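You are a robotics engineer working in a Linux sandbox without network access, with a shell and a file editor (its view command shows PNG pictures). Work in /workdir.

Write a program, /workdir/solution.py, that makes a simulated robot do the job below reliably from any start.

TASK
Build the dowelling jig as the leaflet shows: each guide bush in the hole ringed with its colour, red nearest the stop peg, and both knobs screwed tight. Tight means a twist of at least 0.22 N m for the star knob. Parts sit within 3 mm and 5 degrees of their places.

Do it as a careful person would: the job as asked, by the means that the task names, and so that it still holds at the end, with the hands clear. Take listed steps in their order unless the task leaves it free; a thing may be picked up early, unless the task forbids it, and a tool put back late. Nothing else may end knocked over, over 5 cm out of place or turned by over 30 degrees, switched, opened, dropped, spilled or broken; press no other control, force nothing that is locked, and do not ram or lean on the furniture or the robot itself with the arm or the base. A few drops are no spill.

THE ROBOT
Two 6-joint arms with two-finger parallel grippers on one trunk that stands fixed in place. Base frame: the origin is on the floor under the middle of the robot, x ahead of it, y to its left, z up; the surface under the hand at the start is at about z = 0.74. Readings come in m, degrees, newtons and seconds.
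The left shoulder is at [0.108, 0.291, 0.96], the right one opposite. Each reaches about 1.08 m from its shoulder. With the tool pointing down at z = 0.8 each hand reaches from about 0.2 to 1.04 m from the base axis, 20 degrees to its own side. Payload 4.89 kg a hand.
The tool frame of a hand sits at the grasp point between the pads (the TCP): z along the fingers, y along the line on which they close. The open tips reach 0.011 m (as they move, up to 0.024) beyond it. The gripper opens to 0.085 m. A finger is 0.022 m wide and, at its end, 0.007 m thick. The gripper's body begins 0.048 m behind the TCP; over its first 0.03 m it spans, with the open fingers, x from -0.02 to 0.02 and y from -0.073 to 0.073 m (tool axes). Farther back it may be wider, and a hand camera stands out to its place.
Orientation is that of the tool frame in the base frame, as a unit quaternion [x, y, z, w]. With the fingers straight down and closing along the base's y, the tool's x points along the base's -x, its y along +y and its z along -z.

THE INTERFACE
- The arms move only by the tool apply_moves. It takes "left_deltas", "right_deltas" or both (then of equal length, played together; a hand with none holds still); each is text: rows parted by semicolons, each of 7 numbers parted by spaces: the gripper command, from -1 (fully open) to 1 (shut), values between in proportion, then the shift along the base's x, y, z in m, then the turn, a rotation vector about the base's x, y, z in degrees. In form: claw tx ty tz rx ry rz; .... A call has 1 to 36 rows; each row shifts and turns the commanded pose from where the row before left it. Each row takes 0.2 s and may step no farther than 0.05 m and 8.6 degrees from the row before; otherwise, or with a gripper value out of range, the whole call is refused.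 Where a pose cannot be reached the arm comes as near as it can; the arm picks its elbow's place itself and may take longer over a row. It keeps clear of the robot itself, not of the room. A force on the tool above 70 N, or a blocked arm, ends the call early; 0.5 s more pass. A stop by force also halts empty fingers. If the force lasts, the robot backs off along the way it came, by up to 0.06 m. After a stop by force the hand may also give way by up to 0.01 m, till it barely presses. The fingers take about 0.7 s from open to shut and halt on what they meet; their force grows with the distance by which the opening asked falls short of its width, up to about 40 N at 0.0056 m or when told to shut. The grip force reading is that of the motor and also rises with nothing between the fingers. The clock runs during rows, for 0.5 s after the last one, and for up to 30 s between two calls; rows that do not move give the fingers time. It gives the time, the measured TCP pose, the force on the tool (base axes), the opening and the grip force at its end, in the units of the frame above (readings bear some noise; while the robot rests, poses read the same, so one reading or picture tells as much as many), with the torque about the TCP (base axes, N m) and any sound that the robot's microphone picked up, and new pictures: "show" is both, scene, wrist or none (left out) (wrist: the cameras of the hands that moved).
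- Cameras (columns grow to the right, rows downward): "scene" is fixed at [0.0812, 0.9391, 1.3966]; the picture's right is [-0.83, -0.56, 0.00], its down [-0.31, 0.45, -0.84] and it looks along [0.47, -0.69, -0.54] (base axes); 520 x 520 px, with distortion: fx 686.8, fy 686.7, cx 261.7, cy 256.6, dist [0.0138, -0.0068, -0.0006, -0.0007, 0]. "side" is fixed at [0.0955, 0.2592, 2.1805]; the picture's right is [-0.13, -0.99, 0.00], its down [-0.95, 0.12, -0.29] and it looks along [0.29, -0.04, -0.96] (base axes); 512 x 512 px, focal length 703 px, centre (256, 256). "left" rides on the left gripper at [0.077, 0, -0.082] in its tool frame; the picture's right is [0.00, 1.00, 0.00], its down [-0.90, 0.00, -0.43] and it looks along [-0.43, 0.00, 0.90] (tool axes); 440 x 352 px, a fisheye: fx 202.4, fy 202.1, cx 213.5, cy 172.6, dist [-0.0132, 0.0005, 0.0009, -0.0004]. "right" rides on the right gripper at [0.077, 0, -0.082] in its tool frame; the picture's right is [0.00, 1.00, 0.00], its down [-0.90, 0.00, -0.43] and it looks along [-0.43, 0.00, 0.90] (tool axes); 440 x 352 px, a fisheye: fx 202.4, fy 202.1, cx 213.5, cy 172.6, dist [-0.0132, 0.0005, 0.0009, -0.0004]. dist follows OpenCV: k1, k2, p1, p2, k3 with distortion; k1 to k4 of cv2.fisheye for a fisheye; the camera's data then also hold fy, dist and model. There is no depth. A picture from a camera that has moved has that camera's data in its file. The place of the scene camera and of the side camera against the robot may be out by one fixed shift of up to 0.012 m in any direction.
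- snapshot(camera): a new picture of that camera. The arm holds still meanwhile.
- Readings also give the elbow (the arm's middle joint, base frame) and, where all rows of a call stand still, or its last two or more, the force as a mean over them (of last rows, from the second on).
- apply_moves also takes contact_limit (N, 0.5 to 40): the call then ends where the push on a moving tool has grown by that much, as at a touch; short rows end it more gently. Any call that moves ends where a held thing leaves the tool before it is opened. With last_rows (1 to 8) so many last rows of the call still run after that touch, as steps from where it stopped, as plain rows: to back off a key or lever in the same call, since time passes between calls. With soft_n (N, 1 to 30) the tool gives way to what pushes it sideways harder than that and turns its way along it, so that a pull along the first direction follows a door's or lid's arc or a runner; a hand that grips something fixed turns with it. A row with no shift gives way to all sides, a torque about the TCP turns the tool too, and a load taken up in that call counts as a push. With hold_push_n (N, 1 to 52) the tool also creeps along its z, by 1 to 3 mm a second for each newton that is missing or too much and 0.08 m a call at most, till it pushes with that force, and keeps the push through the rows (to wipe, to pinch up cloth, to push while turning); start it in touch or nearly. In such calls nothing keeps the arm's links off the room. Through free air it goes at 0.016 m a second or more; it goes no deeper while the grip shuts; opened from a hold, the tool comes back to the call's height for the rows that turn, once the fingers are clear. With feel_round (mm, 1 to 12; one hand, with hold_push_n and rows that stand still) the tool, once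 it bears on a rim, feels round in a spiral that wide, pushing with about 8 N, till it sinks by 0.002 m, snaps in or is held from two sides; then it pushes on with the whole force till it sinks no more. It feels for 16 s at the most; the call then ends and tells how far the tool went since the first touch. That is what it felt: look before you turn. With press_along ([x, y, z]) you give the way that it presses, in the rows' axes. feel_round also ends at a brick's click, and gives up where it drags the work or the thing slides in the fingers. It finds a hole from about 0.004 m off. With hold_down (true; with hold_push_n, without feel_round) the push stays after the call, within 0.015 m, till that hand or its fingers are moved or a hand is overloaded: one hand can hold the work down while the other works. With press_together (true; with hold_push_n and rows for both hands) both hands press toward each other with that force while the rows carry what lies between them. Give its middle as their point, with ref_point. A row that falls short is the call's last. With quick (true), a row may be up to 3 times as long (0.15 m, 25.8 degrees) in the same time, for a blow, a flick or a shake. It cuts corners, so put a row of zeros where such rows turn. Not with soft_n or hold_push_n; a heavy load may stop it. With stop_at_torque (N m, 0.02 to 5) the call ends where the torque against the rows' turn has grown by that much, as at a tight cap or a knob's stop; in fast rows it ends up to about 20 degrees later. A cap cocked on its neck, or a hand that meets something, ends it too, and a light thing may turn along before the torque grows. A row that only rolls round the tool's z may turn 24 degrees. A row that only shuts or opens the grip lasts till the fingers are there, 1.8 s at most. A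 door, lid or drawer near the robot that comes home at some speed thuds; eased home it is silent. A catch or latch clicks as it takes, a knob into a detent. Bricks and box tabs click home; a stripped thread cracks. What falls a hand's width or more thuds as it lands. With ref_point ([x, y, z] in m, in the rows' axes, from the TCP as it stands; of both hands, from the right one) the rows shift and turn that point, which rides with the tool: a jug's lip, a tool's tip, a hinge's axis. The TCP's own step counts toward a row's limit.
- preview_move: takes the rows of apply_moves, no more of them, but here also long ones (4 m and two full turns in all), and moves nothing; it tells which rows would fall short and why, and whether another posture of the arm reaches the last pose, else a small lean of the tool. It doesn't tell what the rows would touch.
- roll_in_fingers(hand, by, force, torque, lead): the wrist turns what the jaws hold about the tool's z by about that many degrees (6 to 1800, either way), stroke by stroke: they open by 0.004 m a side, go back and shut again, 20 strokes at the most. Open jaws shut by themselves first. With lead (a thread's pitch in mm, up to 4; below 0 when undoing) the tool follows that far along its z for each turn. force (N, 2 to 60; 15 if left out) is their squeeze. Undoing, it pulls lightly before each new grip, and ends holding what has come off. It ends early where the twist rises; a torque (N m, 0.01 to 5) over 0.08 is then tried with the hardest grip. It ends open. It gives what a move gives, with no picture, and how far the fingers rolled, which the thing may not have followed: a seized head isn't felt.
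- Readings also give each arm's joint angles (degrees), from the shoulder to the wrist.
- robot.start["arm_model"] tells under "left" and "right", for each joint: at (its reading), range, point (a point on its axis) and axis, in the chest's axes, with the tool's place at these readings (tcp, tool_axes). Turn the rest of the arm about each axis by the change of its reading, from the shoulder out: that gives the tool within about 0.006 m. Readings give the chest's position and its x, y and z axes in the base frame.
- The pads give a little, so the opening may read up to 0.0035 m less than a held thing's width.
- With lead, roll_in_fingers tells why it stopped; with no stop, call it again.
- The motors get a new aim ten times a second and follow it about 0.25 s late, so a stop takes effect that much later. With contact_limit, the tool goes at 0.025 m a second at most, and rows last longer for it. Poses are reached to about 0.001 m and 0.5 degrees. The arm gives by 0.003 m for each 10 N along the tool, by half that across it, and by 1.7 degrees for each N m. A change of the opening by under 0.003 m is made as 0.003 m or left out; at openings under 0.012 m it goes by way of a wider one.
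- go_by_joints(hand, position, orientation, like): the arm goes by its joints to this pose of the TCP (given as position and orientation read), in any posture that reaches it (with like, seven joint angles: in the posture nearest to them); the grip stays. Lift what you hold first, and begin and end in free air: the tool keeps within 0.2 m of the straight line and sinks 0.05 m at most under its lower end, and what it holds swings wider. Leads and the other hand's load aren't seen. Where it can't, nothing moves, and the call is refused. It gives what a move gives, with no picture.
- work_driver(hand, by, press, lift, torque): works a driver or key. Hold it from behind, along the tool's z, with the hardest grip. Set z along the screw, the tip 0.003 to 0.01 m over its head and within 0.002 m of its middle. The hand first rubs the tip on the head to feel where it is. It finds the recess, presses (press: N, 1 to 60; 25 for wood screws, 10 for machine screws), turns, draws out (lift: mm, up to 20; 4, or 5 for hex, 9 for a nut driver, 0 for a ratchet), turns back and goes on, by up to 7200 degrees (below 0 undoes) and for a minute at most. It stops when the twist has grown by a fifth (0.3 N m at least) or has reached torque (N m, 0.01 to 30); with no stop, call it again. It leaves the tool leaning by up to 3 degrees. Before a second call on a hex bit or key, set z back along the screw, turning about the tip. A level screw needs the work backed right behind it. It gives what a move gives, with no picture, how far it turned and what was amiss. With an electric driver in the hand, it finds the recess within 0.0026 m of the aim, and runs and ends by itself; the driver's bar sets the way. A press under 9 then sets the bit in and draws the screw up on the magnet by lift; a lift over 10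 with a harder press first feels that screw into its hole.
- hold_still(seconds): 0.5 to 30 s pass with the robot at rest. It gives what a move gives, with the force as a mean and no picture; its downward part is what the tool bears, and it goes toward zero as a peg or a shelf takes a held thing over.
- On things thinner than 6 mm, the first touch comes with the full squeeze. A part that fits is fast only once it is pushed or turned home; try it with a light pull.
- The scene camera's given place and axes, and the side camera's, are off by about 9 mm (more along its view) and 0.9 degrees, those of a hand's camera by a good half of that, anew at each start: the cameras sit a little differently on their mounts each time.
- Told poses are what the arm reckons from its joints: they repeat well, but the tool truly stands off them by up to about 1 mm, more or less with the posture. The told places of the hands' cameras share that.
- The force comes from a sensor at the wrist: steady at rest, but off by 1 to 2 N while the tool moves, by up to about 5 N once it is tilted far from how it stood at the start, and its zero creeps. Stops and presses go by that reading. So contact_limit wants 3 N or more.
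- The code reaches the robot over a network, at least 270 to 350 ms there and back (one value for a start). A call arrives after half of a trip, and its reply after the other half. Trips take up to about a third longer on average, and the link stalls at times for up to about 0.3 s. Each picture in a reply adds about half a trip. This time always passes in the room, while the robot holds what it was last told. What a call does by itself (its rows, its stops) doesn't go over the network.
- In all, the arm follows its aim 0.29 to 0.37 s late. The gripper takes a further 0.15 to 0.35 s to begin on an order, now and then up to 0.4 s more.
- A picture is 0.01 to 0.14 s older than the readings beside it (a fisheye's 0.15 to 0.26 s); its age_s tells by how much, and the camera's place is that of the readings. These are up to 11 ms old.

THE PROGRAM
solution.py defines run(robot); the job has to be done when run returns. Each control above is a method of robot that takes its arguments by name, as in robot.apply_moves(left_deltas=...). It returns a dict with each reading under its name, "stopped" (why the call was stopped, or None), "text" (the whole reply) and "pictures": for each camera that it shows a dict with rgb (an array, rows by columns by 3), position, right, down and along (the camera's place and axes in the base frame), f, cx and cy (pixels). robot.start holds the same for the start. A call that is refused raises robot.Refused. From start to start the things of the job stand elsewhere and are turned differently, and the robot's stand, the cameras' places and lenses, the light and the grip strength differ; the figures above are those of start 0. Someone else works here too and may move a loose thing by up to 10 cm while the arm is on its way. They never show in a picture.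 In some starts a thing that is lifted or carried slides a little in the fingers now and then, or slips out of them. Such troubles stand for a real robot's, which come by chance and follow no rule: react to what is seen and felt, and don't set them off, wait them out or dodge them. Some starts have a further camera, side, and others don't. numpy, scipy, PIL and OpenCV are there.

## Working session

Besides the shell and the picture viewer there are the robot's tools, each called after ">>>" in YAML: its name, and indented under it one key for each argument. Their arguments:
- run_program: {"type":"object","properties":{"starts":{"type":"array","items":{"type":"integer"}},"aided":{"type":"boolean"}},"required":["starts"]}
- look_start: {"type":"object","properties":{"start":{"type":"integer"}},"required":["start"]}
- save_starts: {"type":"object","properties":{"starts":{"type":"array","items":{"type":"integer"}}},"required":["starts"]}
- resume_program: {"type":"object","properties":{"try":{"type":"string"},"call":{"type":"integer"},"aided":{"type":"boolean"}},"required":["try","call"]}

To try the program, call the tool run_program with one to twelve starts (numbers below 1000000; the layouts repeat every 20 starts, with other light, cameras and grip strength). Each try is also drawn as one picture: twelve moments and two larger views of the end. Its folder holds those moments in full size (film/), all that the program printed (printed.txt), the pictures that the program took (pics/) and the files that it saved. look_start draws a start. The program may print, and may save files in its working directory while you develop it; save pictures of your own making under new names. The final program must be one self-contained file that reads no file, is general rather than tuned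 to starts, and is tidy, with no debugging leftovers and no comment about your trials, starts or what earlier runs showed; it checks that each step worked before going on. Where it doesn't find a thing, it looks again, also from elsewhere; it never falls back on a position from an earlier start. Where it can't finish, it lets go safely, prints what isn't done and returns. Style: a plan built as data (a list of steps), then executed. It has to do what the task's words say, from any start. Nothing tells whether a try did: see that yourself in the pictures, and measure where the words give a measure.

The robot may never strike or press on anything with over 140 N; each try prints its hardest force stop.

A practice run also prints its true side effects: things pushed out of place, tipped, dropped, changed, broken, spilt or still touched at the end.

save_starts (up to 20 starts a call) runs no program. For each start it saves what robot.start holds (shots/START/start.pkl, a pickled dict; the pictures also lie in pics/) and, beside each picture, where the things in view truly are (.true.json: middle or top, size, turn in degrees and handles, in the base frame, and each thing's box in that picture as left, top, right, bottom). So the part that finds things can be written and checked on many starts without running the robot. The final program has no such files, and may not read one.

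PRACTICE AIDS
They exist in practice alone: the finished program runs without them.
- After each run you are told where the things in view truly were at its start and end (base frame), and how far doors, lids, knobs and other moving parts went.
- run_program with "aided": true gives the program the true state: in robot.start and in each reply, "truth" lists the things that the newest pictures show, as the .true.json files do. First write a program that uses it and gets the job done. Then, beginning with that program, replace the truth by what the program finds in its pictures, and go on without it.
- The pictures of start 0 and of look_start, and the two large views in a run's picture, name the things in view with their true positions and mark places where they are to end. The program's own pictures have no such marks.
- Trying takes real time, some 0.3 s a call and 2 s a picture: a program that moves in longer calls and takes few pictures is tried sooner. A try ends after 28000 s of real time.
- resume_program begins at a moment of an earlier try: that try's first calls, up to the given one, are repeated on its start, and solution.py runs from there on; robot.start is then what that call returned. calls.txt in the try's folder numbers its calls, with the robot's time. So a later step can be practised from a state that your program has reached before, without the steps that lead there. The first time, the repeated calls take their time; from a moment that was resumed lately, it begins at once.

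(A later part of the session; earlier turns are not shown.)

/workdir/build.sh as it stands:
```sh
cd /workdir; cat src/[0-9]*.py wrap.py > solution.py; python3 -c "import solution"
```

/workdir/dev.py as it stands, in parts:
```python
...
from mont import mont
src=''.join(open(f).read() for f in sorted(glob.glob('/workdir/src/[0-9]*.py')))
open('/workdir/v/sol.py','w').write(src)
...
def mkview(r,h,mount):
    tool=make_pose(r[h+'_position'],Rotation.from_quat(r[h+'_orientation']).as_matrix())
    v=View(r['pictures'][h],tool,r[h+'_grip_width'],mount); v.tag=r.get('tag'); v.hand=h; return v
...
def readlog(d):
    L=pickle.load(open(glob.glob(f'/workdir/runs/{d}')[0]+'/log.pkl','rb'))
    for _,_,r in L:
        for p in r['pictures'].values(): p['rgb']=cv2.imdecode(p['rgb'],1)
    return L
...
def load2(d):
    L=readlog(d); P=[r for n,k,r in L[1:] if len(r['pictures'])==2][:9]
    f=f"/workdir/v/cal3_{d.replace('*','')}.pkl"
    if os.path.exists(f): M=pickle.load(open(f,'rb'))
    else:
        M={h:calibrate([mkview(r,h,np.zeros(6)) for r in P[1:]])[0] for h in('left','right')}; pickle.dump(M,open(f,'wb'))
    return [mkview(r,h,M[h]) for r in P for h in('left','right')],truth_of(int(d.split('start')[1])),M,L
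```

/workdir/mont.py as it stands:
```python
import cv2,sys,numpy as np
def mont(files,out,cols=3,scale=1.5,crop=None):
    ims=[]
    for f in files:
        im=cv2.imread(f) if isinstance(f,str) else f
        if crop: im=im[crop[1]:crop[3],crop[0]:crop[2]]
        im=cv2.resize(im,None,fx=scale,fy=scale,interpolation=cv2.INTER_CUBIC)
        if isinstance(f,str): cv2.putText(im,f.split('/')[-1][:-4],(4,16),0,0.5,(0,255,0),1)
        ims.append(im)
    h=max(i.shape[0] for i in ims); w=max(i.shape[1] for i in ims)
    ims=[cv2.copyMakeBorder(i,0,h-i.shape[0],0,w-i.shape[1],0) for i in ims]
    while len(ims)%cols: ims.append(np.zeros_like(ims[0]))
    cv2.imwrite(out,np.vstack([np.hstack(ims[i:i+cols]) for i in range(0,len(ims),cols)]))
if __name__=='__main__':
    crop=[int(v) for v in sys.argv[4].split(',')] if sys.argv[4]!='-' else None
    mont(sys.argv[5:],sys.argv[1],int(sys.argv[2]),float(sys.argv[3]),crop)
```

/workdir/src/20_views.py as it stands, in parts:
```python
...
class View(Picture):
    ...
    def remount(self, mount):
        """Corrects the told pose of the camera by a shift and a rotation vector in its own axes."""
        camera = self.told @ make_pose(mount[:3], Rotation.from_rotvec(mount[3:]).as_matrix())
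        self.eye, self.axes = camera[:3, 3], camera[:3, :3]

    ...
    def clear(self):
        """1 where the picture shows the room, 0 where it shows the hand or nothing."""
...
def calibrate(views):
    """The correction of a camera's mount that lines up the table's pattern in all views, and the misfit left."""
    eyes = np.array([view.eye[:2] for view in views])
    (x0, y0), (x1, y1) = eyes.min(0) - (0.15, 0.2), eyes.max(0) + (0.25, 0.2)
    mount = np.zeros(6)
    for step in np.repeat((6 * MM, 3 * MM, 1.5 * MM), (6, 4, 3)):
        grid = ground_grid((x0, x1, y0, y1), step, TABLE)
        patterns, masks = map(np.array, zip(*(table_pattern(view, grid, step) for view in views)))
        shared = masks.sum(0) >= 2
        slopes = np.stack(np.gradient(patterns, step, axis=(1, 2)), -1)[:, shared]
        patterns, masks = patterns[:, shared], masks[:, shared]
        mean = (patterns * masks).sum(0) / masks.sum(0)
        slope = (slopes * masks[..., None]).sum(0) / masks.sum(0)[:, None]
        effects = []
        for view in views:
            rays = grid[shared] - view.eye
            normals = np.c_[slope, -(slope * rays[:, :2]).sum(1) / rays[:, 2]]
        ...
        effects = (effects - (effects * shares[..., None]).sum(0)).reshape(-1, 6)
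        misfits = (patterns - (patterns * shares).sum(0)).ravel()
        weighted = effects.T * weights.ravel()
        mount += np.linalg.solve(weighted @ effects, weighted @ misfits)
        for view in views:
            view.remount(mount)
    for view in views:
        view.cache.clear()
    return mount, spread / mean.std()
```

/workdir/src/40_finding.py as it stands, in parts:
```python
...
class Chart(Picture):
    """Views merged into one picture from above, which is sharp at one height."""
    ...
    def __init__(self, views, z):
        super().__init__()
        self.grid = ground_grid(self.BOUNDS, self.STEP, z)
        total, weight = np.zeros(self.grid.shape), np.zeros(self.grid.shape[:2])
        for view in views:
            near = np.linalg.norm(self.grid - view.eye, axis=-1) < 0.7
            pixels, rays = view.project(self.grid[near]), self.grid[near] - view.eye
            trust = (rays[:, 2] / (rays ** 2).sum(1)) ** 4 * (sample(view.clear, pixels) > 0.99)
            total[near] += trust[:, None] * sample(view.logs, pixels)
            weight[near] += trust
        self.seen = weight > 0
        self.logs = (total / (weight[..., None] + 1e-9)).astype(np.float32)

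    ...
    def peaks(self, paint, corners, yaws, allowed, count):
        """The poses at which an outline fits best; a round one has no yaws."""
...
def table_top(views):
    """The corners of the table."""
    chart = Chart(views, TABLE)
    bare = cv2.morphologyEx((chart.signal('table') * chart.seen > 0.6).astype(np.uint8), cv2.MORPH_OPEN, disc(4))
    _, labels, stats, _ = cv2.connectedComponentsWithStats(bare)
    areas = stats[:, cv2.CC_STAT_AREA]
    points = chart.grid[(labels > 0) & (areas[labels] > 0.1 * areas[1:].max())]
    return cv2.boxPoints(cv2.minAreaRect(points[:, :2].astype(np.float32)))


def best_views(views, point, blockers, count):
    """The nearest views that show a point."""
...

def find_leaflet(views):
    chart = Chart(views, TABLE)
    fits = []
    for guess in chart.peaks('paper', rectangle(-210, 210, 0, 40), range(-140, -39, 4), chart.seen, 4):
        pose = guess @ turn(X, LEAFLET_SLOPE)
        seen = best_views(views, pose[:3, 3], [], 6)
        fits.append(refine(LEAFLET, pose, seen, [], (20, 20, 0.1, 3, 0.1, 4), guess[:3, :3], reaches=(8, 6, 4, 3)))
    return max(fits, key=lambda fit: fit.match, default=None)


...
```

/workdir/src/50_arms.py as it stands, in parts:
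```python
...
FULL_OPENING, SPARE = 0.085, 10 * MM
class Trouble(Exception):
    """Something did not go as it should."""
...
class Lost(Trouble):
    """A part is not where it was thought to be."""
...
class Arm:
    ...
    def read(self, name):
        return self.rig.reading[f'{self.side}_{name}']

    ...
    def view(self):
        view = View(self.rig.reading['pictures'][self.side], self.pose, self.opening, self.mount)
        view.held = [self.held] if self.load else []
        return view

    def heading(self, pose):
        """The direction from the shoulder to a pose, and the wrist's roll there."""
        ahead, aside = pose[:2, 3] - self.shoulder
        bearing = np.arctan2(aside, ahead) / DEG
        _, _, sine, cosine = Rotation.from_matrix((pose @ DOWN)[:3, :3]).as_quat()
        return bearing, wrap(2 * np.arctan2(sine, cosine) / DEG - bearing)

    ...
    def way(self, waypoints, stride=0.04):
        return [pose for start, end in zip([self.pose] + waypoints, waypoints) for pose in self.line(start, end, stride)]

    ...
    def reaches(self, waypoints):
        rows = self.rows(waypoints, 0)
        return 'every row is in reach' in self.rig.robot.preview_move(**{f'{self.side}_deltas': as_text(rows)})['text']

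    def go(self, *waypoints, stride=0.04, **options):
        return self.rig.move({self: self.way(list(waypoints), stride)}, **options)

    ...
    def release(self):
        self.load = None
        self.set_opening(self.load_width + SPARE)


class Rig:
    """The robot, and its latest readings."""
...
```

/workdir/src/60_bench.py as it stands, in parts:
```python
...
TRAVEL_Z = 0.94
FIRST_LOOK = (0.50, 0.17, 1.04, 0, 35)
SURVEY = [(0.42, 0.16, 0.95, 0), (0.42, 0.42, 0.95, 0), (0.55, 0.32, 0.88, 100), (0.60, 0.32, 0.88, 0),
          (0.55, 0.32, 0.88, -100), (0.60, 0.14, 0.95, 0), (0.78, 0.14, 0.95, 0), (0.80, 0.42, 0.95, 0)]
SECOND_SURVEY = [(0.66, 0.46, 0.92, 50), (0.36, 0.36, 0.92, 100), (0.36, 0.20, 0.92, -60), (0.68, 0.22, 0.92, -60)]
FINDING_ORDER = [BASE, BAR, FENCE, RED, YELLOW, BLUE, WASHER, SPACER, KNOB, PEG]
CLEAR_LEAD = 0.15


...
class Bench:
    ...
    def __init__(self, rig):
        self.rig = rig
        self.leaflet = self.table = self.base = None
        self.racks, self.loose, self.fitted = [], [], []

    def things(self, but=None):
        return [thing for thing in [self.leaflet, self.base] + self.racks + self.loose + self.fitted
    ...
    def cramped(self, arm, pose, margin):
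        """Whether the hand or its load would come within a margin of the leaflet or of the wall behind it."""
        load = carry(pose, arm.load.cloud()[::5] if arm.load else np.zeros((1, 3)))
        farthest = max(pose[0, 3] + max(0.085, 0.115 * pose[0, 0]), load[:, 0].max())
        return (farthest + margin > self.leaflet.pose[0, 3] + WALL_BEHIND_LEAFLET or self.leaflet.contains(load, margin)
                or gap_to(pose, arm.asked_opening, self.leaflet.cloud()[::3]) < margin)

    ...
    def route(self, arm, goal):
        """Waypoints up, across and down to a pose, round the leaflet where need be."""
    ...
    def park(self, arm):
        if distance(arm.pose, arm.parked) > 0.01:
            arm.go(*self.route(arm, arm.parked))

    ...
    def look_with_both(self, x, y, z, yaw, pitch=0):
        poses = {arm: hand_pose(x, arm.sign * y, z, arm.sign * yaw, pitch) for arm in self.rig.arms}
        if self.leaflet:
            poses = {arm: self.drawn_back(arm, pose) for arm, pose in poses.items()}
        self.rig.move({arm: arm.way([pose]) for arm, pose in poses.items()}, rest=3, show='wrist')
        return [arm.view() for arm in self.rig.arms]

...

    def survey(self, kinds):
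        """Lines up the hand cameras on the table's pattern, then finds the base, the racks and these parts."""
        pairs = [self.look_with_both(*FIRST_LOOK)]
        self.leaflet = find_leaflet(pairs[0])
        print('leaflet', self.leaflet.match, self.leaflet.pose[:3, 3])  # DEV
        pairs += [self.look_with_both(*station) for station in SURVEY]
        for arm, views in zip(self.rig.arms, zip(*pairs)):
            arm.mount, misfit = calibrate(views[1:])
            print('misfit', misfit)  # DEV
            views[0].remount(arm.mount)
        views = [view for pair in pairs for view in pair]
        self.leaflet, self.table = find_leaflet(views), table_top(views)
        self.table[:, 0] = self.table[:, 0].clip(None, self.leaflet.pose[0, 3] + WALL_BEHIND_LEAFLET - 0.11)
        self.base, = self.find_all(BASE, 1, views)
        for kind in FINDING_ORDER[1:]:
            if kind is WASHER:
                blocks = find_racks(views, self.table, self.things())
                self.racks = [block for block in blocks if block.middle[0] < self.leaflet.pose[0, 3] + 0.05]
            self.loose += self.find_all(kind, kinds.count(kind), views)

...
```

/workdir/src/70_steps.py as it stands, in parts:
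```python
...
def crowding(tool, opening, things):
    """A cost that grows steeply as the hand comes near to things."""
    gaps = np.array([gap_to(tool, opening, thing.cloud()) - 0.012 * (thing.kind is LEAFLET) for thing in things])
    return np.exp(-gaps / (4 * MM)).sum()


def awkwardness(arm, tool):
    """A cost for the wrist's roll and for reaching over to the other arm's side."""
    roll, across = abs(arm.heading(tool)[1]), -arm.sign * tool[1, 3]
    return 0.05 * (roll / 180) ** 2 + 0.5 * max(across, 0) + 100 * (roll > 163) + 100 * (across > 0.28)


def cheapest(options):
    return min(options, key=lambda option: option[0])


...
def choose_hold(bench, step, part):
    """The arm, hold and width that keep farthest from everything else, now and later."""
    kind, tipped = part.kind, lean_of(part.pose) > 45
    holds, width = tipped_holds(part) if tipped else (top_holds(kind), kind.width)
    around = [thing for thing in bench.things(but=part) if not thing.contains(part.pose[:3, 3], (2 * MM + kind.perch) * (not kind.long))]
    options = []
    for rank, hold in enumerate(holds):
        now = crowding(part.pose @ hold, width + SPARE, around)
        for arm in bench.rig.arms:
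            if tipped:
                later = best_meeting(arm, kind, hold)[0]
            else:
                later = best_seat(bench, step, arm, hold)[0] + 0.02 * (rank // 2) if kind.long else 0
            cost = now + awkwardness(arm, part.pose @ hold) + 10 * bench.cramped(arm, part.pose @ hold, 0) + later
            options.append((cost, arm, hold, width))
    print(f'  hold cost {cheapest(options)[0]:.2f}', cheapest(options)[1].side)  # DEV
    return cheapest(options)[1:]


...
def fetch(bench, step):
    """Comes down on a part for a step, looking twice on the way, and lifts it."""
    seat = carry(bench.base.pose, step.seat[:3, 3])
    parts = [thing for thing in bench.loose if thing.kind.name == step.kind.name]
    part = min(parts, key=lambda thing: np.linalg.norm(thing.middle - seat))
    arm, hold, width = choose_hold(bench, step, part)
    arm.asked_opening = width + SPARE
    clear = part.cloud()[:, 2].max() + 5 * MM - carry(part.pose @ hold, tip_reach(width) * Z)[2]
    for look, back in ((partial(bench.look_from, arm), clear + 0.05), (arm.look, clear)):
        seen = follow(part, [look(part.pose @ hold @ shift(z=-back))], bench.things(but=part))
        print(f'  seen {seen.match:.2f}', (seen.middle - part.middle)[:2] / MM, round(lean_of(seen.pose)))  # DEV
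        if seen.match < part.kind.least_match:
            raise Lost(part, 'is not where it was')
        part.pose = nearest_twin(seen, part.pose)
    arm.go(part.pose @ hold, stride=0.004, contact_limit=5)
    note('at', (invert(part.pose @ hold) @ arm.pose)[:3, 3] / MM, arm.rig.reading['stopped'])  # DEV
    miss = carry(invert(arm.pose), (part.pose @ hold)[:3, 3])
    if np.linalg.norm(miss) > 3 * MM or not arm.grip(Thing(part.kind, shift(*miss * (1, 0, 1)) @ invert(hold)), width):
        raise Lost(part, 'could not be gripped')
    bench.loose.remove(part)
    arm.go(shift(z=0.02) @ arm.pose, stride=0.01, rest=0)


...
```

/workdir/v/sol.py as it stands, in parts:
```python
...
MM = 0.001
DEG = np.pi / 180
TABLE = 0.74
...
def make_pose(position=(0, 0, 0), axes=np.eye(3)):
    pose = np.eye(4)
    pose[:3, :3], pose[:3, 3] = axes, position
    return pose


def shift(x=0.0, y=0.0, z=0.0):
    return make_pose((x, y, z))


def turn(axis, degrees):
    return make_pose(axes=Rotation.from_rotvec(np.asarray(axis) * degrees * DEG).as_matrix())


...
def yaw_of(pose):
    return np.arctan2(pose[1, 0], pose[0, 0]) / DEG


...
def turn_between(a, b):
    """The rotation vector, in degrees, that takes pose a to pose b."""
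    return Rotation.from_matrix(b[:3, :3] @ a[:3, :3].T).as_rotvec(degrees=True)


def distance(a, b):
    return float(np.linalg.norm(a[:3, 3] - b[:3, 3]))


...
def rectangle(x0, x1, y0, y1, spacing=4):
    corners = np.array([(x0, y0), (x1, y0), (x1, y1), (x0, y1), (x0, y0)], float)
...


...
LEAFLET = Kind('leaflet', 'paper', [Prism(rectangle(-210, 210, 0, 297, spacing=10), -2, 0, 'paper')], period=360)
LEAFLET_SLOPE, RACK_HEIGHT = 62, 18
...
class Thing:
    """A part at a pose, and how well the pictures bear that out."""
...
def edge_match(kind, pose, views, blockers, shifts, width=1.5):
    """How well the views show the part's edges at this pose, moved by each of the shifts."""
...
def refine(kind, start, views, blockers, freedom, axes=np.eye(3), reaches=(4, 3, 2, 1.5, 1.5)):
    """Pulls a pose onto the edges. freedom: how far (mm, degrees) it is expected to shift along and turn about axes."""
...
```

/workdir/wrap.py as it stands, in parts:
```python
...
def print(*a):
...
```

```bash
cd /workdir && python3 - <<'E'
import re
def sub(f,a,b):
    s=open(f).read(); assert s.count(a)==1,(f,a,s.count(a)); open(f,'w').write(s.replace(a,b))
sub('src/40_finding.py','''    areas = stats[:, cv2.CC_STAT_AREA]
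    points = chart.grid[(labels > 0) & (areas[labels] > 0.1 * areas[1:].max())]
''','''    points = chart.grid[labels == 1 + stats[1:, cv2.CC_STAT_AREA].argmax()]
''')
sub('src/40_finding.py','''def find_leaflet(views):
    chart = Chart(views, TABLE)
    fits = []
    for guess in chart.peaks('paper', rectangle(-210, 210, 0, 40), range(-140, -39, 4), chart.seen, 4):
        pose = guess @ turn(X, LEAFLET_SLOPE)
        seen = best_views(views, pose[:3, 3], [], 6)
        fits.append(refine(LEAFLET, pose, seen, [], (20, 20, 0.1, 3, 0.1, 4), guess[:3, :3], reaches=(8, 6, 4, 3)))
    return max(fits, key=lambda fit: fit.match, default=None)
''','''def fit_leaflet(pose, views):
    return refine(LEAFLET, pose, best_views(views, pose[:3, 3], [], 6), [], (20, 20, 0.1, 3, 0.1, 4),
                  turn(Z, yaw_of(pose))[:3, :3], reaches=(8, 6, 4, 3))


def find_leaflet(views):
    """The leaflet on its stand, or None. Of like shapes it is the farthest, as the table's near rim is pale too."""
    chart = Chart(views, TABLE)
    feet = chart.peaks('paper', rectangle(-210, 210, 0, 40), range(-140, -39, 4), chart.seen, 6)
    fits = [fit_leaflet(foot @ turn(X, LEAFLET_SLOPE), views) for foot in feet]
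    print('  leaflets', [(round(f.match, 2), f.pose[:2, 3]) for f in fits])  # DEV
    return max((fit for fit in fits if fit.match > LEAFLET.least_match), key=lambda fit: fit.match + fit.pose[0, 3], default=None)
''')
sub('src/20_views.py','''    for step in np.repeat((6 * MM, 3 * MM, 1.5 * MM), (6, 4, 3)):
        grid =''','''    for step in np.repeat((6 * MM, 3 * MM, 1.5 * MM), (6, 4, 3)):
        for view in views:
            view.remount(mount)
        grid =''')
sub('src/20_views.py','''        for view in views:
            view.remount(mount)
    for view in views:
        view.cache.clear()
    return mount''','''    return mount''')
sub('src/60_bench.py','''FIRST_LOOK = (0.50, 0.17, 1.04, 0, 35)''','''LEAFLET_LOOKS = [(0.50, 0.17, 1.04, 0, 35), (0.48, 0.32, 1.02, -20, 35), (0.46, 0.17, 0.98, 15, 45)]''')
sub('src/60_bench.py','''CLEAR_LEAD = 0.15
''','''CLEAR_LEAD, MOST_MISFIT = 0.15, 0.6
''')
sub('src/60_bench.py','''    def survey(self, kinds):
        """Lines up the hand cameras on the table's pattern, then finds the base, the racks and these parts."""
        pairs = [self.look_with_both(*FIRST_LOOK)]
        self.leaflet = find_leaflet(pairs[0])
        print('leaflet', self.leaflet.match, self.leaflet.pose[:3, 3])  # DEV
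        pairs += [self.look_with_both(*station) for station in SURVEY]
        for arm, views in zip(self.rig.arms, zip(*pairs)):
            arm.mount, misfit = calibrate(views[1:])
            print('misfit', misfit)  # DEV
            views[0].remount(arm.mount)
        views = [view for pair in pairs for view in pair]
        self.leaflet, self.table = find_leaflet(views), table_top(views)
''','''    def sight_leaflet(self):
        """Looks ahead until the leaflet is seen, and gives the pair of views that show it."""
        for station in LEAFLET_LOOKS:
            pair = self.look_with_both(*station)
            self.leaflet = find_leaflet(pair)
            if self.leaflet:
                return pair
        raise Trouble('no leaflet is to be seen')

    def line_up_cameras(self):
        """Looks the table over until its pattern tells how the hand cameras sit, and gives the pairs of views."""
        pairs = []
        for stations in (SURVEY, SECOND_SURVEY):
            pairs += [self.look_with_both(*station) for station in stations]
            (self.rig.left.mount, self.rig.right.mount), misfits = zip(*map(calibrate, zip(*pairs)))
            print('misfits', misfits)  # DEV
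            if max(misfits) < MOST_MISFIT:
                return pairs
        raise Trouble('the cameras could not be lined up')

    def survey(self, kinds):
        """Finds the leaflet, the table, the base, the racks and these parts."""
        views = []
        for pair in [self.sight_leaflet()] + self.line_up_cameras():
            for arm, view in zip(self.rig.arms, pair):
                view.remount(arm.mount)
                views.append(view)
        self.leaflet, self.table = fit_leaflet(self.leaflet.pose, views), table_top(views)
        print('leaflet', self.leaflet.match, self.leaflet.pose[:3, 3], self.table.ravel())  # DEV
''')
sub('src/60_bench.py','''        self.racks, self.loose, self.fitted = [], [], []
''','''        self.racks, self.loose, self.fitted = [], [], []
        self.failed_grips = []
''')
sub('src/50_arms.py','''        rows = self.rows(waypoints, 0)
''','''        poses = self.way(waypoints)
        rows = self.rows(poses[::-(len(poses) // Rig.MOST_ROWS + 1)][::-1], 0)
''')
sub('src/70_steps.py','''    """The arm, hold and width that keep farthest from everything else, now and later."""''','''    """The arm, hold and width, within reach, that keep farthest from everything else, now and later."""''')
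sub('src/70_steps.py','''        now = crowding(part.pose @ hold, width + SPARE, around)
''','''        tool = part.pose @ hold
        now = crowding(tool, width + SPARE, around)
        now += sum(distance(tool, failed) < 0.01 and np.linalg.norm(turn_between(tool, failed)) < 40 for failed in bench.failed_grips)
''')
sub('src/70_steps.py','''            cost = now + awkwardness(arm, part.pose @ hold) + 10 * bench.cramped(arm, part.pose @ hold, 0) + later
            options.append((cost, arm, hold, width))
    print(f'  hold cost {cheapest(options)[0]:.2f}', cheapest(options)[1].side)  # DEV
    return cheapest(options)[1:]
''','''            options.append((now + awkwardness(arm, tool) + 10 * bench.cramped(arm, tool, 0) + later, arm, hold))
    for cost, arm, hold in sorted(options, key=lambda option: option[0]):
        print(f'  hold cost {cost:.2f}', arm.side, round(arm.heading(part.pose @ hold)[1]))  # DEV
        bench.park(arm.other)
        if arm.reaches(bench.route(arm, shift(x=-0.005, z=-0.005) @ part.pose @ hold)):
            return arm, hold, width
    raise Lost(part, 'is out of reach')
''')
sub('src/70_steps.py','''        raise Lost(part, 'could not be gripped')
    bench.loose.remove(part)
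    arm.go(shift(z=0.02) @ arm.pose, stride=0.01, rest=0)
''','''        bench.failed_grips.append(part.pose @ hold)
        raise Lost(part, 'could not be gripped')
    bench.loose.remove(part)
    if arm.go(shift(z=0.02) @ arm.pose, stride=0.005, rest=0, contact_limit=9):
        arm.release()
        raise Lost(part, 'does not come free')
''')
E
grep -n "cache" src/*.py; bash build.sh; cat > t17.py <<'E'
from dev import *
for d in sorted(os.listdir('runs')):
    if d[:3] not in ('011','012') or (len(sys.argv)>1 and d not in sys.argv[1:]): continue
    views,T,M,L=load2(d)
    P=[r for n,k,r in L[1:] if len(r['pictures'])==2][:9]
    first=find_leaflet([mkview(P[0],h,np.zeros(6)) for h in('left','right')])
    f=fit_leaflet(first.pose,views)
    m,q=calibrate([mkview(r,'left',np.zeros(6)) for r in P[1:]])
    print(d,round(f.match,2),f.pose[:2,3],table_top(views).ravel(),(m-M['left'])/np.repeat((MM,DEG),3),round(q,2))
E
python3 t17.py | sed 's/array//g'
```

```text
src/20_views.py:50:        self.cache = {}
src/20_views.py:53:        if name not in self.cache:
src/20_views.py:54:            self.cache[name] = np.ascontiguousarray(make(), np.float32)
src/20_views.py:55:        return self.cache[name]
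  leaflets [(0.28, ([0.64, 0.49])), (0.63, ([0.79, 0.15])), (0.16, ([0.96, 0.12])), (0.14, ([0.94, 0.3 ])), (0.11, ([0.6 , 0.34])), (0.63, ([0.79, 0.15]))]
011_start60 0.84 [0.79 0.15] [ 0.35 -0.47  1.02 -0.47  1.02  0.69  0.35  0.69] [0. 0. 0. 0. 0. 0.] 0.26
  leaflets [(0.24, ([0.62, 0.4 ])), (0.46, ([ 0.7 , -0.06])), (0.46, ([ 0.7 , -0.06])), (0.14, ([ 0.98, -0.15])), (0.19, ([0.63, 0.19])), (0.25, ([0.63, 0.23]))]
011_start63 0.78 [ 0.7  -0.06] [ 0.26 -0.62  0.92 -0.62  0.92  0.54  0.26  0.54] [0. 0. 0. 0. 0. 0.] 0.21
  leaflets [(0.17, ([0.63, 0.31])), (0.38, ([0.81, 0.  ])), (0.18, ([0.97, 0.  ])), (0.19, ([0.97, 0.  ])), (0.15, ([ 0.98, -0.23])), (0.34, ([0.58, 0.35]))]Traceback (most recent call last):
  File "/workdir/t17.py", line 7, in <module>
    f=fit_leaflet(first.pose,views)
                  ^^^^^^^^^^
AttributeError: 'NoneType' object has no attribute 'pose'
```

```bash
cd /workdir && cat > t17.py <<'E'
from dev import *
for d in sorted(os.listdir('runs')):
    if d[:3] not in ('009','011','012') or (len(sys.argv)>1 and d not in sys.argv[1:]): continue
    L=readlog(d)
    P=[r for n,k,r in L[1:] if len(r['pictures'])==2][:9]
    views=[mkview(P[0],h,np.zeros(6)) for h in('left','right')]
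    chart = Chart(views, TABLE)
    feet = chart.peaks('paper', rectangle(-210, 210, 0, 40), range(-140, -39, 4), chart.seen, 6)
    fits = sorted([fit_leaflet(foot @ turn(X, LEAFLET_SLOPE), views) for foot in feet],key=lambda f:-f.match)
    best=fits[0]
    rest=[f for f in fits if distance(f.pose,best.pose)>0.03]
    m=lambda f,w: edge_match(LEAFLET,f.pose,views,[],np.zeros((1,3)),w)[0]
    print(d,best.pose[:2,3],[(round(m(best,w),2),round(max(m(f,w) for f in rest),2)) for w in (1.5,3,5)])
E
python3 t17.py | sed 's/np.float64//g'
```

```text
009_start40 [0.79 0.16] [((0.66), (0.28)), ((0.69), (0.33)), ((0.59), (0.38))]
009_start42 [ 0.69 -0.02] [((0.58), (0.15)), ((0.61), (0.2)), ((0.57), (0.31))]
009_start43 [ 0.7  -0.06] [((0.53), (0.25)), ((0.65), (0.25)), ((0.58), (0.23))]
009_start46 [0.82 0.02] [((0.37), (0.23)), ((0.58), (0.25)), ((0.49), (0.27))]
009_start48 [ 0.81 -0.02] [((0.6), (0.22)), ((0.62), (0.27)), ((0.49), (0.28))]
009_start54 [ 0.71 -0.12] [((0.62), (0.27)), ((0.74), (0.33)), ((0.62), (0.33))]
009_start57 [ 0.81 -0.04] [((0.59), (0.24)), ((0.68), (0.28)), ((0.57), (0.3))]
009_start58 [0.76 0.01] [((0.55), (0.33)), ((0.59), (0.36)), ((0.52), (0.37))]
011_start60 [0.79 0.15] [((0.63), (0.2)), ((0.73), (0.24)), ((0.61), (0.26))]
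011_start63 [ 0.7  -0.06] [((0.46), (0.25)), ((0.6), (0.24)), ((0.6), (0.29))]
011_start65 [0.81 0.  ] [((0.38), (0.2)), ((0.6), (0.31)), ((0.57), (0.31))]
011_start68 [ 0.81 -0.02] [((0.38), (0.31)), ((0.57), (0.32)), ((0.54), (0.31))]
011_start77 [ 0.8  -0.03] [((0.53), (0.25)), ((0.67), (0.27)), ((0.56), (0.3))]
011_start78 [0.76 0.01] [((0.43), (0.21)), ((0.6), (0.22)), ((0.57), (0.27))]
012_start80 [0.79 0.16] [((0.73), (0.22)), ((0.78), (0.27)), ((0.63), (0.29))]
012_start81 [ 0.85 -0.11] [((0.68), (0.16)), ((0.74), (0.18)), ((0.59), (0.23))]
012_start82 [ 0.69 -0.02] [((0.42), (0.13)), ((0.63), (0.24)), ((0.6), (0.28))]
012_start83 [ 0.7  -0.06] [((0.53), (0.19)), ((0.58), (0.27)), ((0.51), (0.26))]
012_start89 [ 0.87 -0.01] [((0.46), (0.25)), ((0.52), (0.25)), ((0.63), (0.26))]
012_start91 [0.88 0.07] [((0.61), (0.21)), ((0.67), (0.23)), ((0.58), (0.24))]
```

```bash
cd /workdir && cat > ed.py <<'E'
def sub(f,a,b):
    f=[g for g in __import__('glob').glob('/workdir/src/'+f+'*.py')][0]
    s=open(f).read(); assert s.count(a)==1,(f,a,s.count(a)); open(f,'w').write(s.replace(a,b))
E
python3 - <<'E'
from ed import sub
sub('40','''    return refine(LEAFLET, pose, best_views(views, pose[:3, 3], [], 6), [], (20, 20, 0.1, 3, 0.1, 4),
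                  turn(Z, yaw_of(pose))[:3, :3], reaches=(8, 6, 4, 3))
''','''    views = best_views(views, pose[:3, 3], [], 6)
    fit = refine(LEAFLET, pose, views, [], (20, 20, 0.1, 3, 0.1, 4), turn(Z, yaw_of(pose))[:3, :3], reaches=(8, 6, 4, 3))
    return Thing(LEAFLET, fit.pose, edge_match(LEAFLET, fit.pose, views, [], np.zeros((1, 3)), width=3)[0])
''')
sub('40','''    """The leaflet on its stand, or None. Of like shapes it is the farthest, as the table's near rim is pale too."""
''','')
sub('40','''key=lambda fit: fit.match + fit.pose[0, 3], default=None)''','''key=lambda fit: fit.match, default=None)''')
sub('40','''    print('  leaflets', [(round(f.match, 2), f.pose[:2, 3]) for f in fits])  # DEV
''','''    print('  leaflets', np.array([f.match for f in fits]))  # DEV
''')
E
bash build.sh; cat > t17.py <<'E'
from dev import *
for d in sys.argv[1:]:
    views,T,M,L=load2(d)
    P=[r for n,k,r in L[1:] if len(r['pictures'])==2][:9]
    first=find_leaflet([mkview(P[0],h,np.zeros(6)) for h in('left','right')])
    f=fit_leaflet(first.pose,views)
    m,q=calibrate([mkview(r,'left',np.zeros(6)) for r in P[1:]])
    vs=[mkview(r,'left',np.zeros(6)) for r in P[1:]]
    for v in vs: v.told=v.told@make_pose((0.02,0.02,0),Rotation.from_rotvec([0.1,0,0.05]).as_matrix()); v.remount(np.zeros(6))
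    print(d,round(f.match,2),f.pose[:2,3],table_top(views).ravel(),(m-M['left'])/np.repeat((MM,DEG),3),round(q,2),'spoilt:',calibrate(vs)[1])
E
python3 t17.py 012_start81 012_start91 011_start65| sed 's/array//g'; grep -h misfit runs/0{09,10,11,12}*/out.txt | sort | awk '{printf "%.2f ", $2}'
```

```text
  leaflets [0.74 0.15 0.21 0.74 0.18 0.2 ]
012_start81 0.77 [ 0.86 -0.1 ] [ 0.4   0.54  0.41 -0.62  1.07 -0.62  1.07  0.55] [0. 0. 0. 0. 0. 0.] 0.29 spoilt: 0.30290794
  leaflets [0.67 0.17 0.24 0.67 0.22 0.24]
012_start91 0.87 [0.89 0.08] [ 0.45 -0.47  1.09 -0.47  1.09  0.7   0.45  0.7 ] [0. 0. 0. 0. 0. 0.] 0.29 spoilt: 0.36956087
  leaflets [0.26 0.6  0.22 0.28 0.21 0.35]
011_start65 0.73 [0.81 0.  ] [ 0.41 -0.67  1.07 -0.67  1.07  0.49  0.41  0.49] [0. 0. 0. 0. 0. 0.] 0.2 spoilt: 0.20141664
0.20 0.21 0.22 0.22 0.22 0.25 0.25 0.27 0.27 0.29 0.29 0.32 grep: runs/009*/out.txt: No such file or directory
```

>>> run_program:
  starts: [101,103,104,105,106,107,110,113]
  aided: true

```text
start 101: the program ran to its end; ended at 970 s after 202 calls; force stops 0; side effects: none; picture: runs/013_start101/film.png
truly, at the start (base frame, m): black jig base middle [0.661, 0.036, 0.787], turned 168.0 degrees; stop peg middle [0.543, -0.103, 0.758], turned 40.0 degrees; cherry fence middle [0.449, -0.076, 0.761], turned -109.0 degrees; red guide bush middle [0.437, 0.222, 0.753], turned -164.0 degrees; yellow guide bush middle [0.593, 0.364, 0.753], turned 25.0 degrees; blue guide bush middle [0.731, 0.237, 0.753], turned 61.0 degrees; maple guide bar middle [0.627, 0.293, 0.749], turned 0.0 degrees; walnut spacer middle [0.451, -0.302, 0.757], turned 118.0 degrees; wide washer middle [0.52, -0.273, 0.763], turned -90.0 degrees; walnut spacer middle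 [0.752, -0.304, 0.757], turned 170.0 degrees; wide washer middle [0.52, -0.337, 0.763], turned -90.0 degrees; star knob middle [0.727, -0.194, 0.751], turned -8.0 degrees; star knob middle [0.629, -0.377, 0.751], turned 98.0 degrees; dowelling jig leaflet middle [0.949, -0.115, 0.873], turned -98.0 degrees
truly, at the end (base frame, m): black jig base middle [0.66, 0.033, 0.787], turned 164.0 degrees; stop peg middle [0.725, -0.003, 0.768], turned 11.0 degrees; cherry fence middle [0.647, -0.015, 0.771], turned 164.0 degrees; red guide bush middle [0.699, 0.001, 0.814], turned 164.0 degrees; yellow guide bush middle [0.655, 0.014, 0.814], turned -5.0 degrees; blue guide bush middle [0.612, 0.026, 0.814], turned 135.0 degrees; maple guide bar middle [0.656, 0.014, 0.807], turned 164.0 degrees; walnut spacer middle [0.554, 0.041, 0.781], turned 179.0 degrees; wide washer middle [0.756, -0.015, 0.817], turned -76.0 degrees; walnut spacer middle [0.757, -0.015, 0.781], turned -121.0 degrees; wide washer middle [0.554, 0.042, 0.817], turned -75.0 degrees; star knob middle [0.756, -0.015, 0.83], turned -46.0 degrees; star knob middle [0.554, 0.042, 0.83], turned 77.0 degrees
Trouble: the spacer is not where it was. | Trouble: the spacer is not where it was. | The jig is built.

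start 103: the program ran to its end; ended at 934 s after 228 calls; force stops 0; side effects: none; picture: runs/013_start103/film.png
truly, at the start (base frame, m): black jig base middle [0.495, -0.04, 0.787], turned -90.0 degrees; stop peg middle [0.279, 0.273, 0.758], turned 81.0 degrees; cherry fence middle [0.335, 0.13, 0.765], turned -90.0 degrees; red guide bush middle [0.427, 0.136, 0.753], turned 156.0 degrees; yellow guide bush middle [0.645, -0.106, 0.753], turned -112.0 degrees; blue guide bush middle [0.387, -0.12, 0.753], turned -22.0 degrees; maple guide bar middle [0.628, 0.324, 0.749], turned -87.0 degrees; walnut spacer middle [0.461, -0.379, 0.757], turned 48.0 degrees; wide washer middle [0.37, -0.273, 0.763], turned -90.0 degrees; walnut spacer middle [0.581, -0.263, 0.757], turned 125.0 degrees; wide washer middle [0.37, -0.337, 0.763], turned -90.0 degrees; star knob middle [0.468, -0.282, 0.751], turned -12.0 degrees; star knob middle [0.299, -0.317, 0.751], turned 108.0 degrees; dowelling jig leaflet middle [0.793, -0.061, 0.873], turned -91.0 degrees
truly, at the end (base frame, m): black jig base middle [0.498, -0.039, 0.787], turned -93.0 degrees; stop peg middle [0.519, 0.032, 0.768], turned 19.0 degrees; cherry fence middle [0.548, -0.042, 0.771], turned -93.0 degrees; red guide bush middle [0.521, 0.005, 0.814], turned -162.0 degrees; yellow guide bush middle [0.518, -0.04, 0.814], turned -25.0 degrees; blue guide bush middle [0.516, -0.085, 0.814], turned 65.0 degrees; maple guide bar middle [0.519, -0.04, 0.807], turned -93.0 degrees; walnut spacer middle [0.512, -0.144, 0.781], turned 62.0 degrees; wide washer middle [0.524, 0.064, 0.817], turned -49.0 degrees; walnut spacer middle [0.525, 0.065, 0.781], turned 125.0 degrees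; wide washer middle [0.512, -0.144, 0.817], turned -18.0 degrees; star knob middle [0.525, 0.065, 0.83], turned 58.0 degrees; star knob middle [0.512, -0.145, 0.83], turned 117.0 degrees; short maple side middle [0.55, 0.805, 0.749], turned -180.0 degrees
The jig is built.

start 104: the program ran to its end; ended at 904 s after 190 calls; force stops 0; side effects: none; picture: runs/013_start104/film.png
truly, at the start (base frame, m): black jig base middle [0.524, -0.116, 0.787], turned -157.0 degrees; stop peg middle [0.398, 0.174, 0.758], turned 131.0 degrees; cherry fence middle [0.673, 0.325, 0.759], turned 85.0 degrees; red guide bush middle [0.364, 0.127, 0.753], turned -65.0 degrees; yellow guide bush middle [0.617, 0.066, 0.753], turned -162.0 degrees; blue guide bush middle [0.74, 0.036, 0.753], turned 133.0 degrees; maple guide bar middle [0.518, 0.37, 0.749], turned 80.0 degrees; walnut spacer middle [0.52, -0.352, 0.757], turned -152.0 degrees; wide washer middle [0.47, -0.273, 0.763], turned -90.0 degrees; walnut spacer middle [0.787, -0.308, 0.757], turned 121.0 degrees; wide washer middle [0.47, -0.337, 0.763], turned -90.0 degrees; star knob middle [0.703, -0.358, 0.751], turned -174.0 degrees; star knob middle [0.627, -0.427, 0.751], turned -42.0 degrees; dowelling jig leaflet middle [0.893, -0.037, 0.873], turned -88.0 degrees
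truly, at the end (base frame, m): black jig base middle [0.522, -0.114, 0.787], turned -158.0 degrees; stop peg middle [0.595, -0.102, 0.768], turned 122.0 degrees; cherry fence middle [0.54, -0.16, 0.771], turned 21.0 degrees; red guide bush middle [0.571, -0.116, 0.814], turned -57.0 degrees; yellow guide bush middle [0.529, -0.133, 0.814], turned -118.0 degrees; blue guide bush middle [0.488, -0.149, 0.814], turned 139.0 degrees; maple guide bar middle [0.529, -0.133, 0.807], turned -158.0 degrees; walnut spacer middle [0.432, -0.171, 0.781], turned -40.0 degrees; wide washer middle [0.627, -0.094, 0.817], turned -175.0 degrees; walnut spacer middle [0.627, -0.094, 0.781], turned 32.0 degrees; wide washer middle [0.432, -0.171, 0.817], turned -68.0 degrees; star knob middle [0.627, -0.094, 0.83], turned 169.0 degrees; star knob middle [0.432, -0.171, 0.83], turned -11.0 degrees
The jig is built.

start 105: the program ran to its end; ended at 923 s after 201 calls; force stops 0; side effects: none; picture: runs/013_start105/film.png
truly, at the start (base frame, m): black jig base middle [0.671, -0.058, 0.787], turned -96.0 degrees; stop peg middle [0.534, 0.073, 0.75], turned -39.0 degrees; cherry fence middle [0.485, 0.08, 0.765], turned -90.0 degrees; red guide bush middle [0.552, -0.059, 0.753], turned 155.0 degrees; yellow guide bush middle [0.545, -0.173, 0.753], turned 148.0 degrees; blue guide bush middle [0.554, 0.01, 0.753], turned 173.0 degrees; maple guide bar middle [0.648, 0.303, 0.749], turned 136.0 degrees; walnut spacer middle [0.464, -0.373, 0.757], turned 101.0 degrees; wide washer middle [0.52, -0.323, 0.763], turned -90.0 degrees; walnut spacer middle [0.468, -0.195, 0.757], turned -140.0 degrees; wide washer middle [0.52, -0.387, 0.763], turned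 -90.0 degrees; star knob middle [0.707, -0.238, 0.751], turned 172.0 degrees; star knob middle [0.579, -0.254, 0.751], turned 109.0 degrees; dowelling jig leaflet middle [0.908, -0.008, 0.873], turned -97.0 degrees
truly, at the end (base frame, m): black jig base middle [0.672, -0.059, 0.787], turned -98.0 degrees; stop peg middle [0.697, 0.01, 0.768], turned 19.0 degrees; cherry fence middle [0.721, -0.066, 0.771], turned -98.0 degrees; red guide bush middle [0.697, -0.018, 0.814], turned 177.0 degrees; yellow guide bush middle [0.691, -0.062, 0.814], turned -144.0 degrees; blue guide bush middle [0.685, -0.107, 0.814], turned 105.0 degrees; maple guide bar middle [0.691, -0.062, 0.807], turned -98.0 degrees; walnut spacer middle [0.677, -0.166, 0.781], turned 99.0 degrees; wide washer middle [0.706, 0.043, 0.817], turned -36.0 degrees; walnut spacer middle [0.706, 0.042, 0.781], turned -165.0 degrees; wide washer middle [0.677, -0.166, 0.817], turned -24.0 degrees; star knob middle [0.706, 0.042, 0.83], turned 113.0 degrees; star knob middle [0.677, -0.166, 0.83], turned 112.0 degrees
The jig is built.

start 106: the program ran to its end; ended at 304 s after 90 calls; force stops 0; side effects: none; picture: runs/013_start106/film.png
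truly, at the start (base frame, m): black jig base middle [0.603, -0.083, 0.787], turned 86.0 degrees; stop peg middle [0.639, 0.191, 0.758], turned 7.0 degrees; cherry fence middle [0.442, 0.076, 0.764], turned -104.0 degrees; red guide bush middle [0.364, 0.131, 0.753], turned 37.0 degrees; yellow guide bush middle [0.739, 0.358, 0.753], turned 43.0 degrees; blue guide bush middle [0.507, 0.295, 0.753], turned -30.0 degrees; maple guide bar middle [0.647, 0.428, 0.749], turned 176.0 degrees; walnut spacer middle [0.367, -0.246, 0.757], turned 72.0 degrees; wide washer middle [0.47, -0.223, 0.763], turned -90.0 degrees; walnut spacer middle [0.489, -0.14, 0.757], turned 18.0 degrees; wide washer middle [0.47, -0.287, 0.763], turned -90.0 degrees; star knob middle [0.712, 0.105, 0.751], turned -30.0 degrees; star knob middle [0.694, -0.38, 0.751], turned -82.0 degrees; dowelling jig leaflet middle [0.905, 0.013, 0.873], turned -95.0 degrees
truly, at the end (base frame, m): black jig base middle [0.603, -0.083, 0.787], turned 86.0 degrees; stop peg middle [0.582, -0.154, 0.768], turned 4.0 degrees; cherry fence middle [0.553, -0.079, 0.771], turned -94.0 degrees; red guide bush middle [0.364, 0.131, 0.753], turned 37.0 degrees; yellow guide bush middle [0.739, 0.358, 0.753], turned 43.0 degrees; blue guide bush middle [0.507, 0.295, 0.753], turned -30.0 degrees; maple guide bar middle [0.647, 0.428, 0.749], turned 176.0 degrees; walnut spacer middle [0.367, -0.246, 0.757], turned 72.0 degrees; wide washer middle [0.47, -0.223, 0.763], turned -90.0 degrees; walnut spacer middle [0.577, -0.186, 0.781], turned 10.0 degrees; wide washer middle [0.47, -0.287, 0.763], turned -90.0 degrees; star knob middle [0.712, 0.105, 0.751], turned -30.0 degrees; star knob middle [0.694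, -0.38, 0.751], turned -82.0 degrees
Trouble: the spacer is not where it was. | Trouble: the spacer is not where it was. | Trouble: the spacer is not where it was. | Trouble: the spacer is not where it was. | Trouble: the spacer is not where it was. | Trouble: the spacer is not where it was. | Trouble: the spacer is not where it was. | Stopped, as the second spacer could not be fitted. | Not done: second spacer, guide bar, red bush, yellow bush, blue bush, first washer, second washer, first knob, second knob

start 107: the program ran to its end; ended at 967 s after 196 calls; force stops 0; side effects: none; picture: runs/013_start107/film.png
truly, at the start (base frame, m): black jig base middle [0.687, 0.114, 0.787], turned 93.0 degrees; stop peg middle [0.556, 0.231, 0.758], turned 22.0 degrees; cherry fence middle [0.471, 0.124, 0.759], turned 30.0 degrees; red guide bush middle [0.485, 0.436, 0.753], turned -84.0 degrees; yellow guide bush middle [0.717, 0.443, 0.753], turned -53.0 degrees; blue guide bush middle [0.541, -0.005, 0.753], turned -18.0 degrees; maple guide bar middle [0.683, 0.372, 0.749], turned -7.0 degrees; walnut spacer middle [0.528, -0.337, 0.757], turned 26.0 degrees; wide washer middle [0.47, -0.173, 0.763], turned -90.0 degrees; walnut spacer middle [0.632, -0.076, 0.757], turned -33.0 degrees; wide washer middle [0.47, -0.237, 0.763], turned -90.0 degrees; star knob middle [0.407, -0.022, 0.751], turned 124.0 degrees; star knob middle [0.562, -0.132, 0.751], turned -66.0 degrees
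truly, at the end (base frame, m): black jig base middle [0.682, 0.113, 0.787], turned 91.0 degrees; stop peg middle [0.667, 0.041, 0.768], turned 39.0 degrees; cherry fence middle [0.632, 0.112, 0.771], turned 91.0 degrees; red guide bush middle [0.663, 0.067, 0.814], turned -143.0 degrees; yellow guide bush middle [0.662, 0.112, 0.814], turned -142.0 degrees; blue guide bush middle [0.661, 0.157, 0.814], turned 43.0 degrees; maple guide bar middle [0.662, 0.112, 0.807], turned 91.0 degrees; walnut spacer middle [0.661, 0.218, 0.781], turned 25.0 degrees; wide washer middle [0.663, 0.008, 0.817], turned -75.0 degrees; walnut spacer middle [0.663, 0.008, 0.781], turned -93.0 degrees; wide washer middle [0.661, 0.218, 0.817], turned -45.0 degrees; star knob middle [0.661, 0.218, 0.83], turned 120.0 degrees; star knob middle [0.663, 0.008, 0.83], turned -2.0 degrees
The jig is built.

start 110: the program ran to its end; ended at 905 s after 192 calls; force stops 0; side effects: none; picture: runs/013_start110/film.png
truly, at the start (base frame, m): black jig base middle [0.595, -0.04, 0.787], turned -90.0 degrees; stop peg middle [0.835, 0.159, 0.758], turned 95.0 degrees; cherry fence middle [0.431, 0.086, 0.764], turned -72.0 degrees; red guide bush middle [0.393, -0.134, 0.753], turned -17.0 degrees; yellow guide bush middle [0.407, 0.359, 0.753], turned 17.0 degrees; blue guide bush middle [0.722, -0.04, 0.753], turned 92.0 degrees; maple guide bar middle [0.7, 0.326, 0.749], turned -39.0 degrees; walnut spacer middle [0.55, -0.224, 0.757], turned -170.0 degrees; wide washer middle [0.47, -0.273, 0.763], turned -90.0 degrees; walnut spacer middle [0.462, -0.146, 0.757], turned 172.0 degrees; wide washer middle [0.47, -0.337, 0.763], turned -90.0 degrees; star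 knob middle [0.709, -0.362, 0.751], turned -151.0 degrees; star knob middle [0.595, -0.338, 0.751], turned -108.0 degrees; dowelling jig leaflet middle [0.865, -0.142, 0.873], turned -93.0 degrees
truly, at the end (base frame, m): black jig base middle [0.595, -0.039, 0.787], turned -91.0 degrees; stop peg middle [0.613, 0.033, 0.768], turned 21.0 degrees; cherry fence middle [0.645, -0.04, 0.771], turned -91.0 degrees; red guide bush middle [0.616, 0.006, 0.814], turned -4.0 degrees; yellow guide bush middle [0.615, -0.039, 0.814], turned -75.0 degrees; blue guide bush middle [0.614, -0.084, 0.814], turned 135.0 degrees; maple guide bar middle [0.615, -0.039, 0.807], turned -91.0 degrees; walnut spacer middle [0.613, -0.144, 0.781], turned -170.0 degrees; wide washer middle [0.617, 0.065, 0.817], turned -38.0 degrees; walnut spacer middle [0.617, 0.066, 0.781], turned 164.0 degrees; wide washer middle [0.613, -0.144, 0.817], turned -33.0 degrees; star knob middle [0.613, -0.144, 0.83], turned -122.0 degrees; star knob middle [0.617, 0.066, 0.83], turned -60.0 degrees
The jig is built.

start 113: the program ran to its end; ended at 897 s after 186 calls; force stops 0; side effects: none; picture: runs/013_start113/film.png
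truly, at the start (base frame, m): black jig base middle [0.581, -0.004, 0.787], turned 102.0 degrees; stop peg middle [0.756, 0.022, 0.758], turned -1.0 degrees; cherry fence middle [0.393, -0.039, 0.762], turned 73.0 degrees; red guide bush middle [0.717, 0.118, 0.753], turned 41.0 degrees; yellow guide bush middle [0.412, 0.272, 0.753], turned 40.0 degrees; blue guide bush middle [0.756, -0.045, 0.753], turned 119.0 degrees; maple guide bar middle [0.545, 0.36, 0.749], turned 171.0 degrees; walnut spacer middle [0.471, -0.225, 0.757], turned -177.0 degrees; wide washer middle [0.47, -0.273, 0.763], turned -90.0 degrees; walnut spacer middle [0.406, -0.297, 0.757], turned -72.0 degrees; wide washer middle [0.47, -0.337, 0.763], turned -90.0 degrees; star knob middle [0.602, -0.207, 0.751], turned -92.0 degrees; star knob middle [0.668, -0.342, 0.751], turned -97.0 degrees; dowelling jig leaflet middle [0.912, -0.057, 0.873], turned -89.0 degrees
truly, at the end (base frame, m): black jig base middle [0.576, -0.005, 0.787], turned 102.0 degrees; stop peg middle [0.576, -0.079, 0.768], turned -79.0 degrees; cherry fence middle [0.528, -0.015, 0.771], turned 102.0 degrees; red guide bush middle [0.566, -0.053, 0.814], turned 68.0 degrees; yellow guide bush middle [0.557, -0.009, 0.814], turned -38.0 degrees; blue guide bush middle [0.548, 0.035, 0.814], turned -154.0 degrees; maple guide bar middle [0.557, -0.009, 0.807], turned 102.0 degrees; walnut spacer middle [0.578, -0.112, 0.781], turned 106.0 degrees; wide washer middle [0.578, -0.112, 0.817], turned -34.0 degrees; walnut spacer middle [0.536, 0.093, 0.781], turned -64.0 degrees; wide washer middle [0.536, 0.093, 0.817], turned -18.0 degrees; star knob middle [0.578, -0.112, 0.83], turned -157.0 degrees; star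 knob middle [0.535, 0.094, 0.83], turned -50.0 degrees
The jig is built.
```

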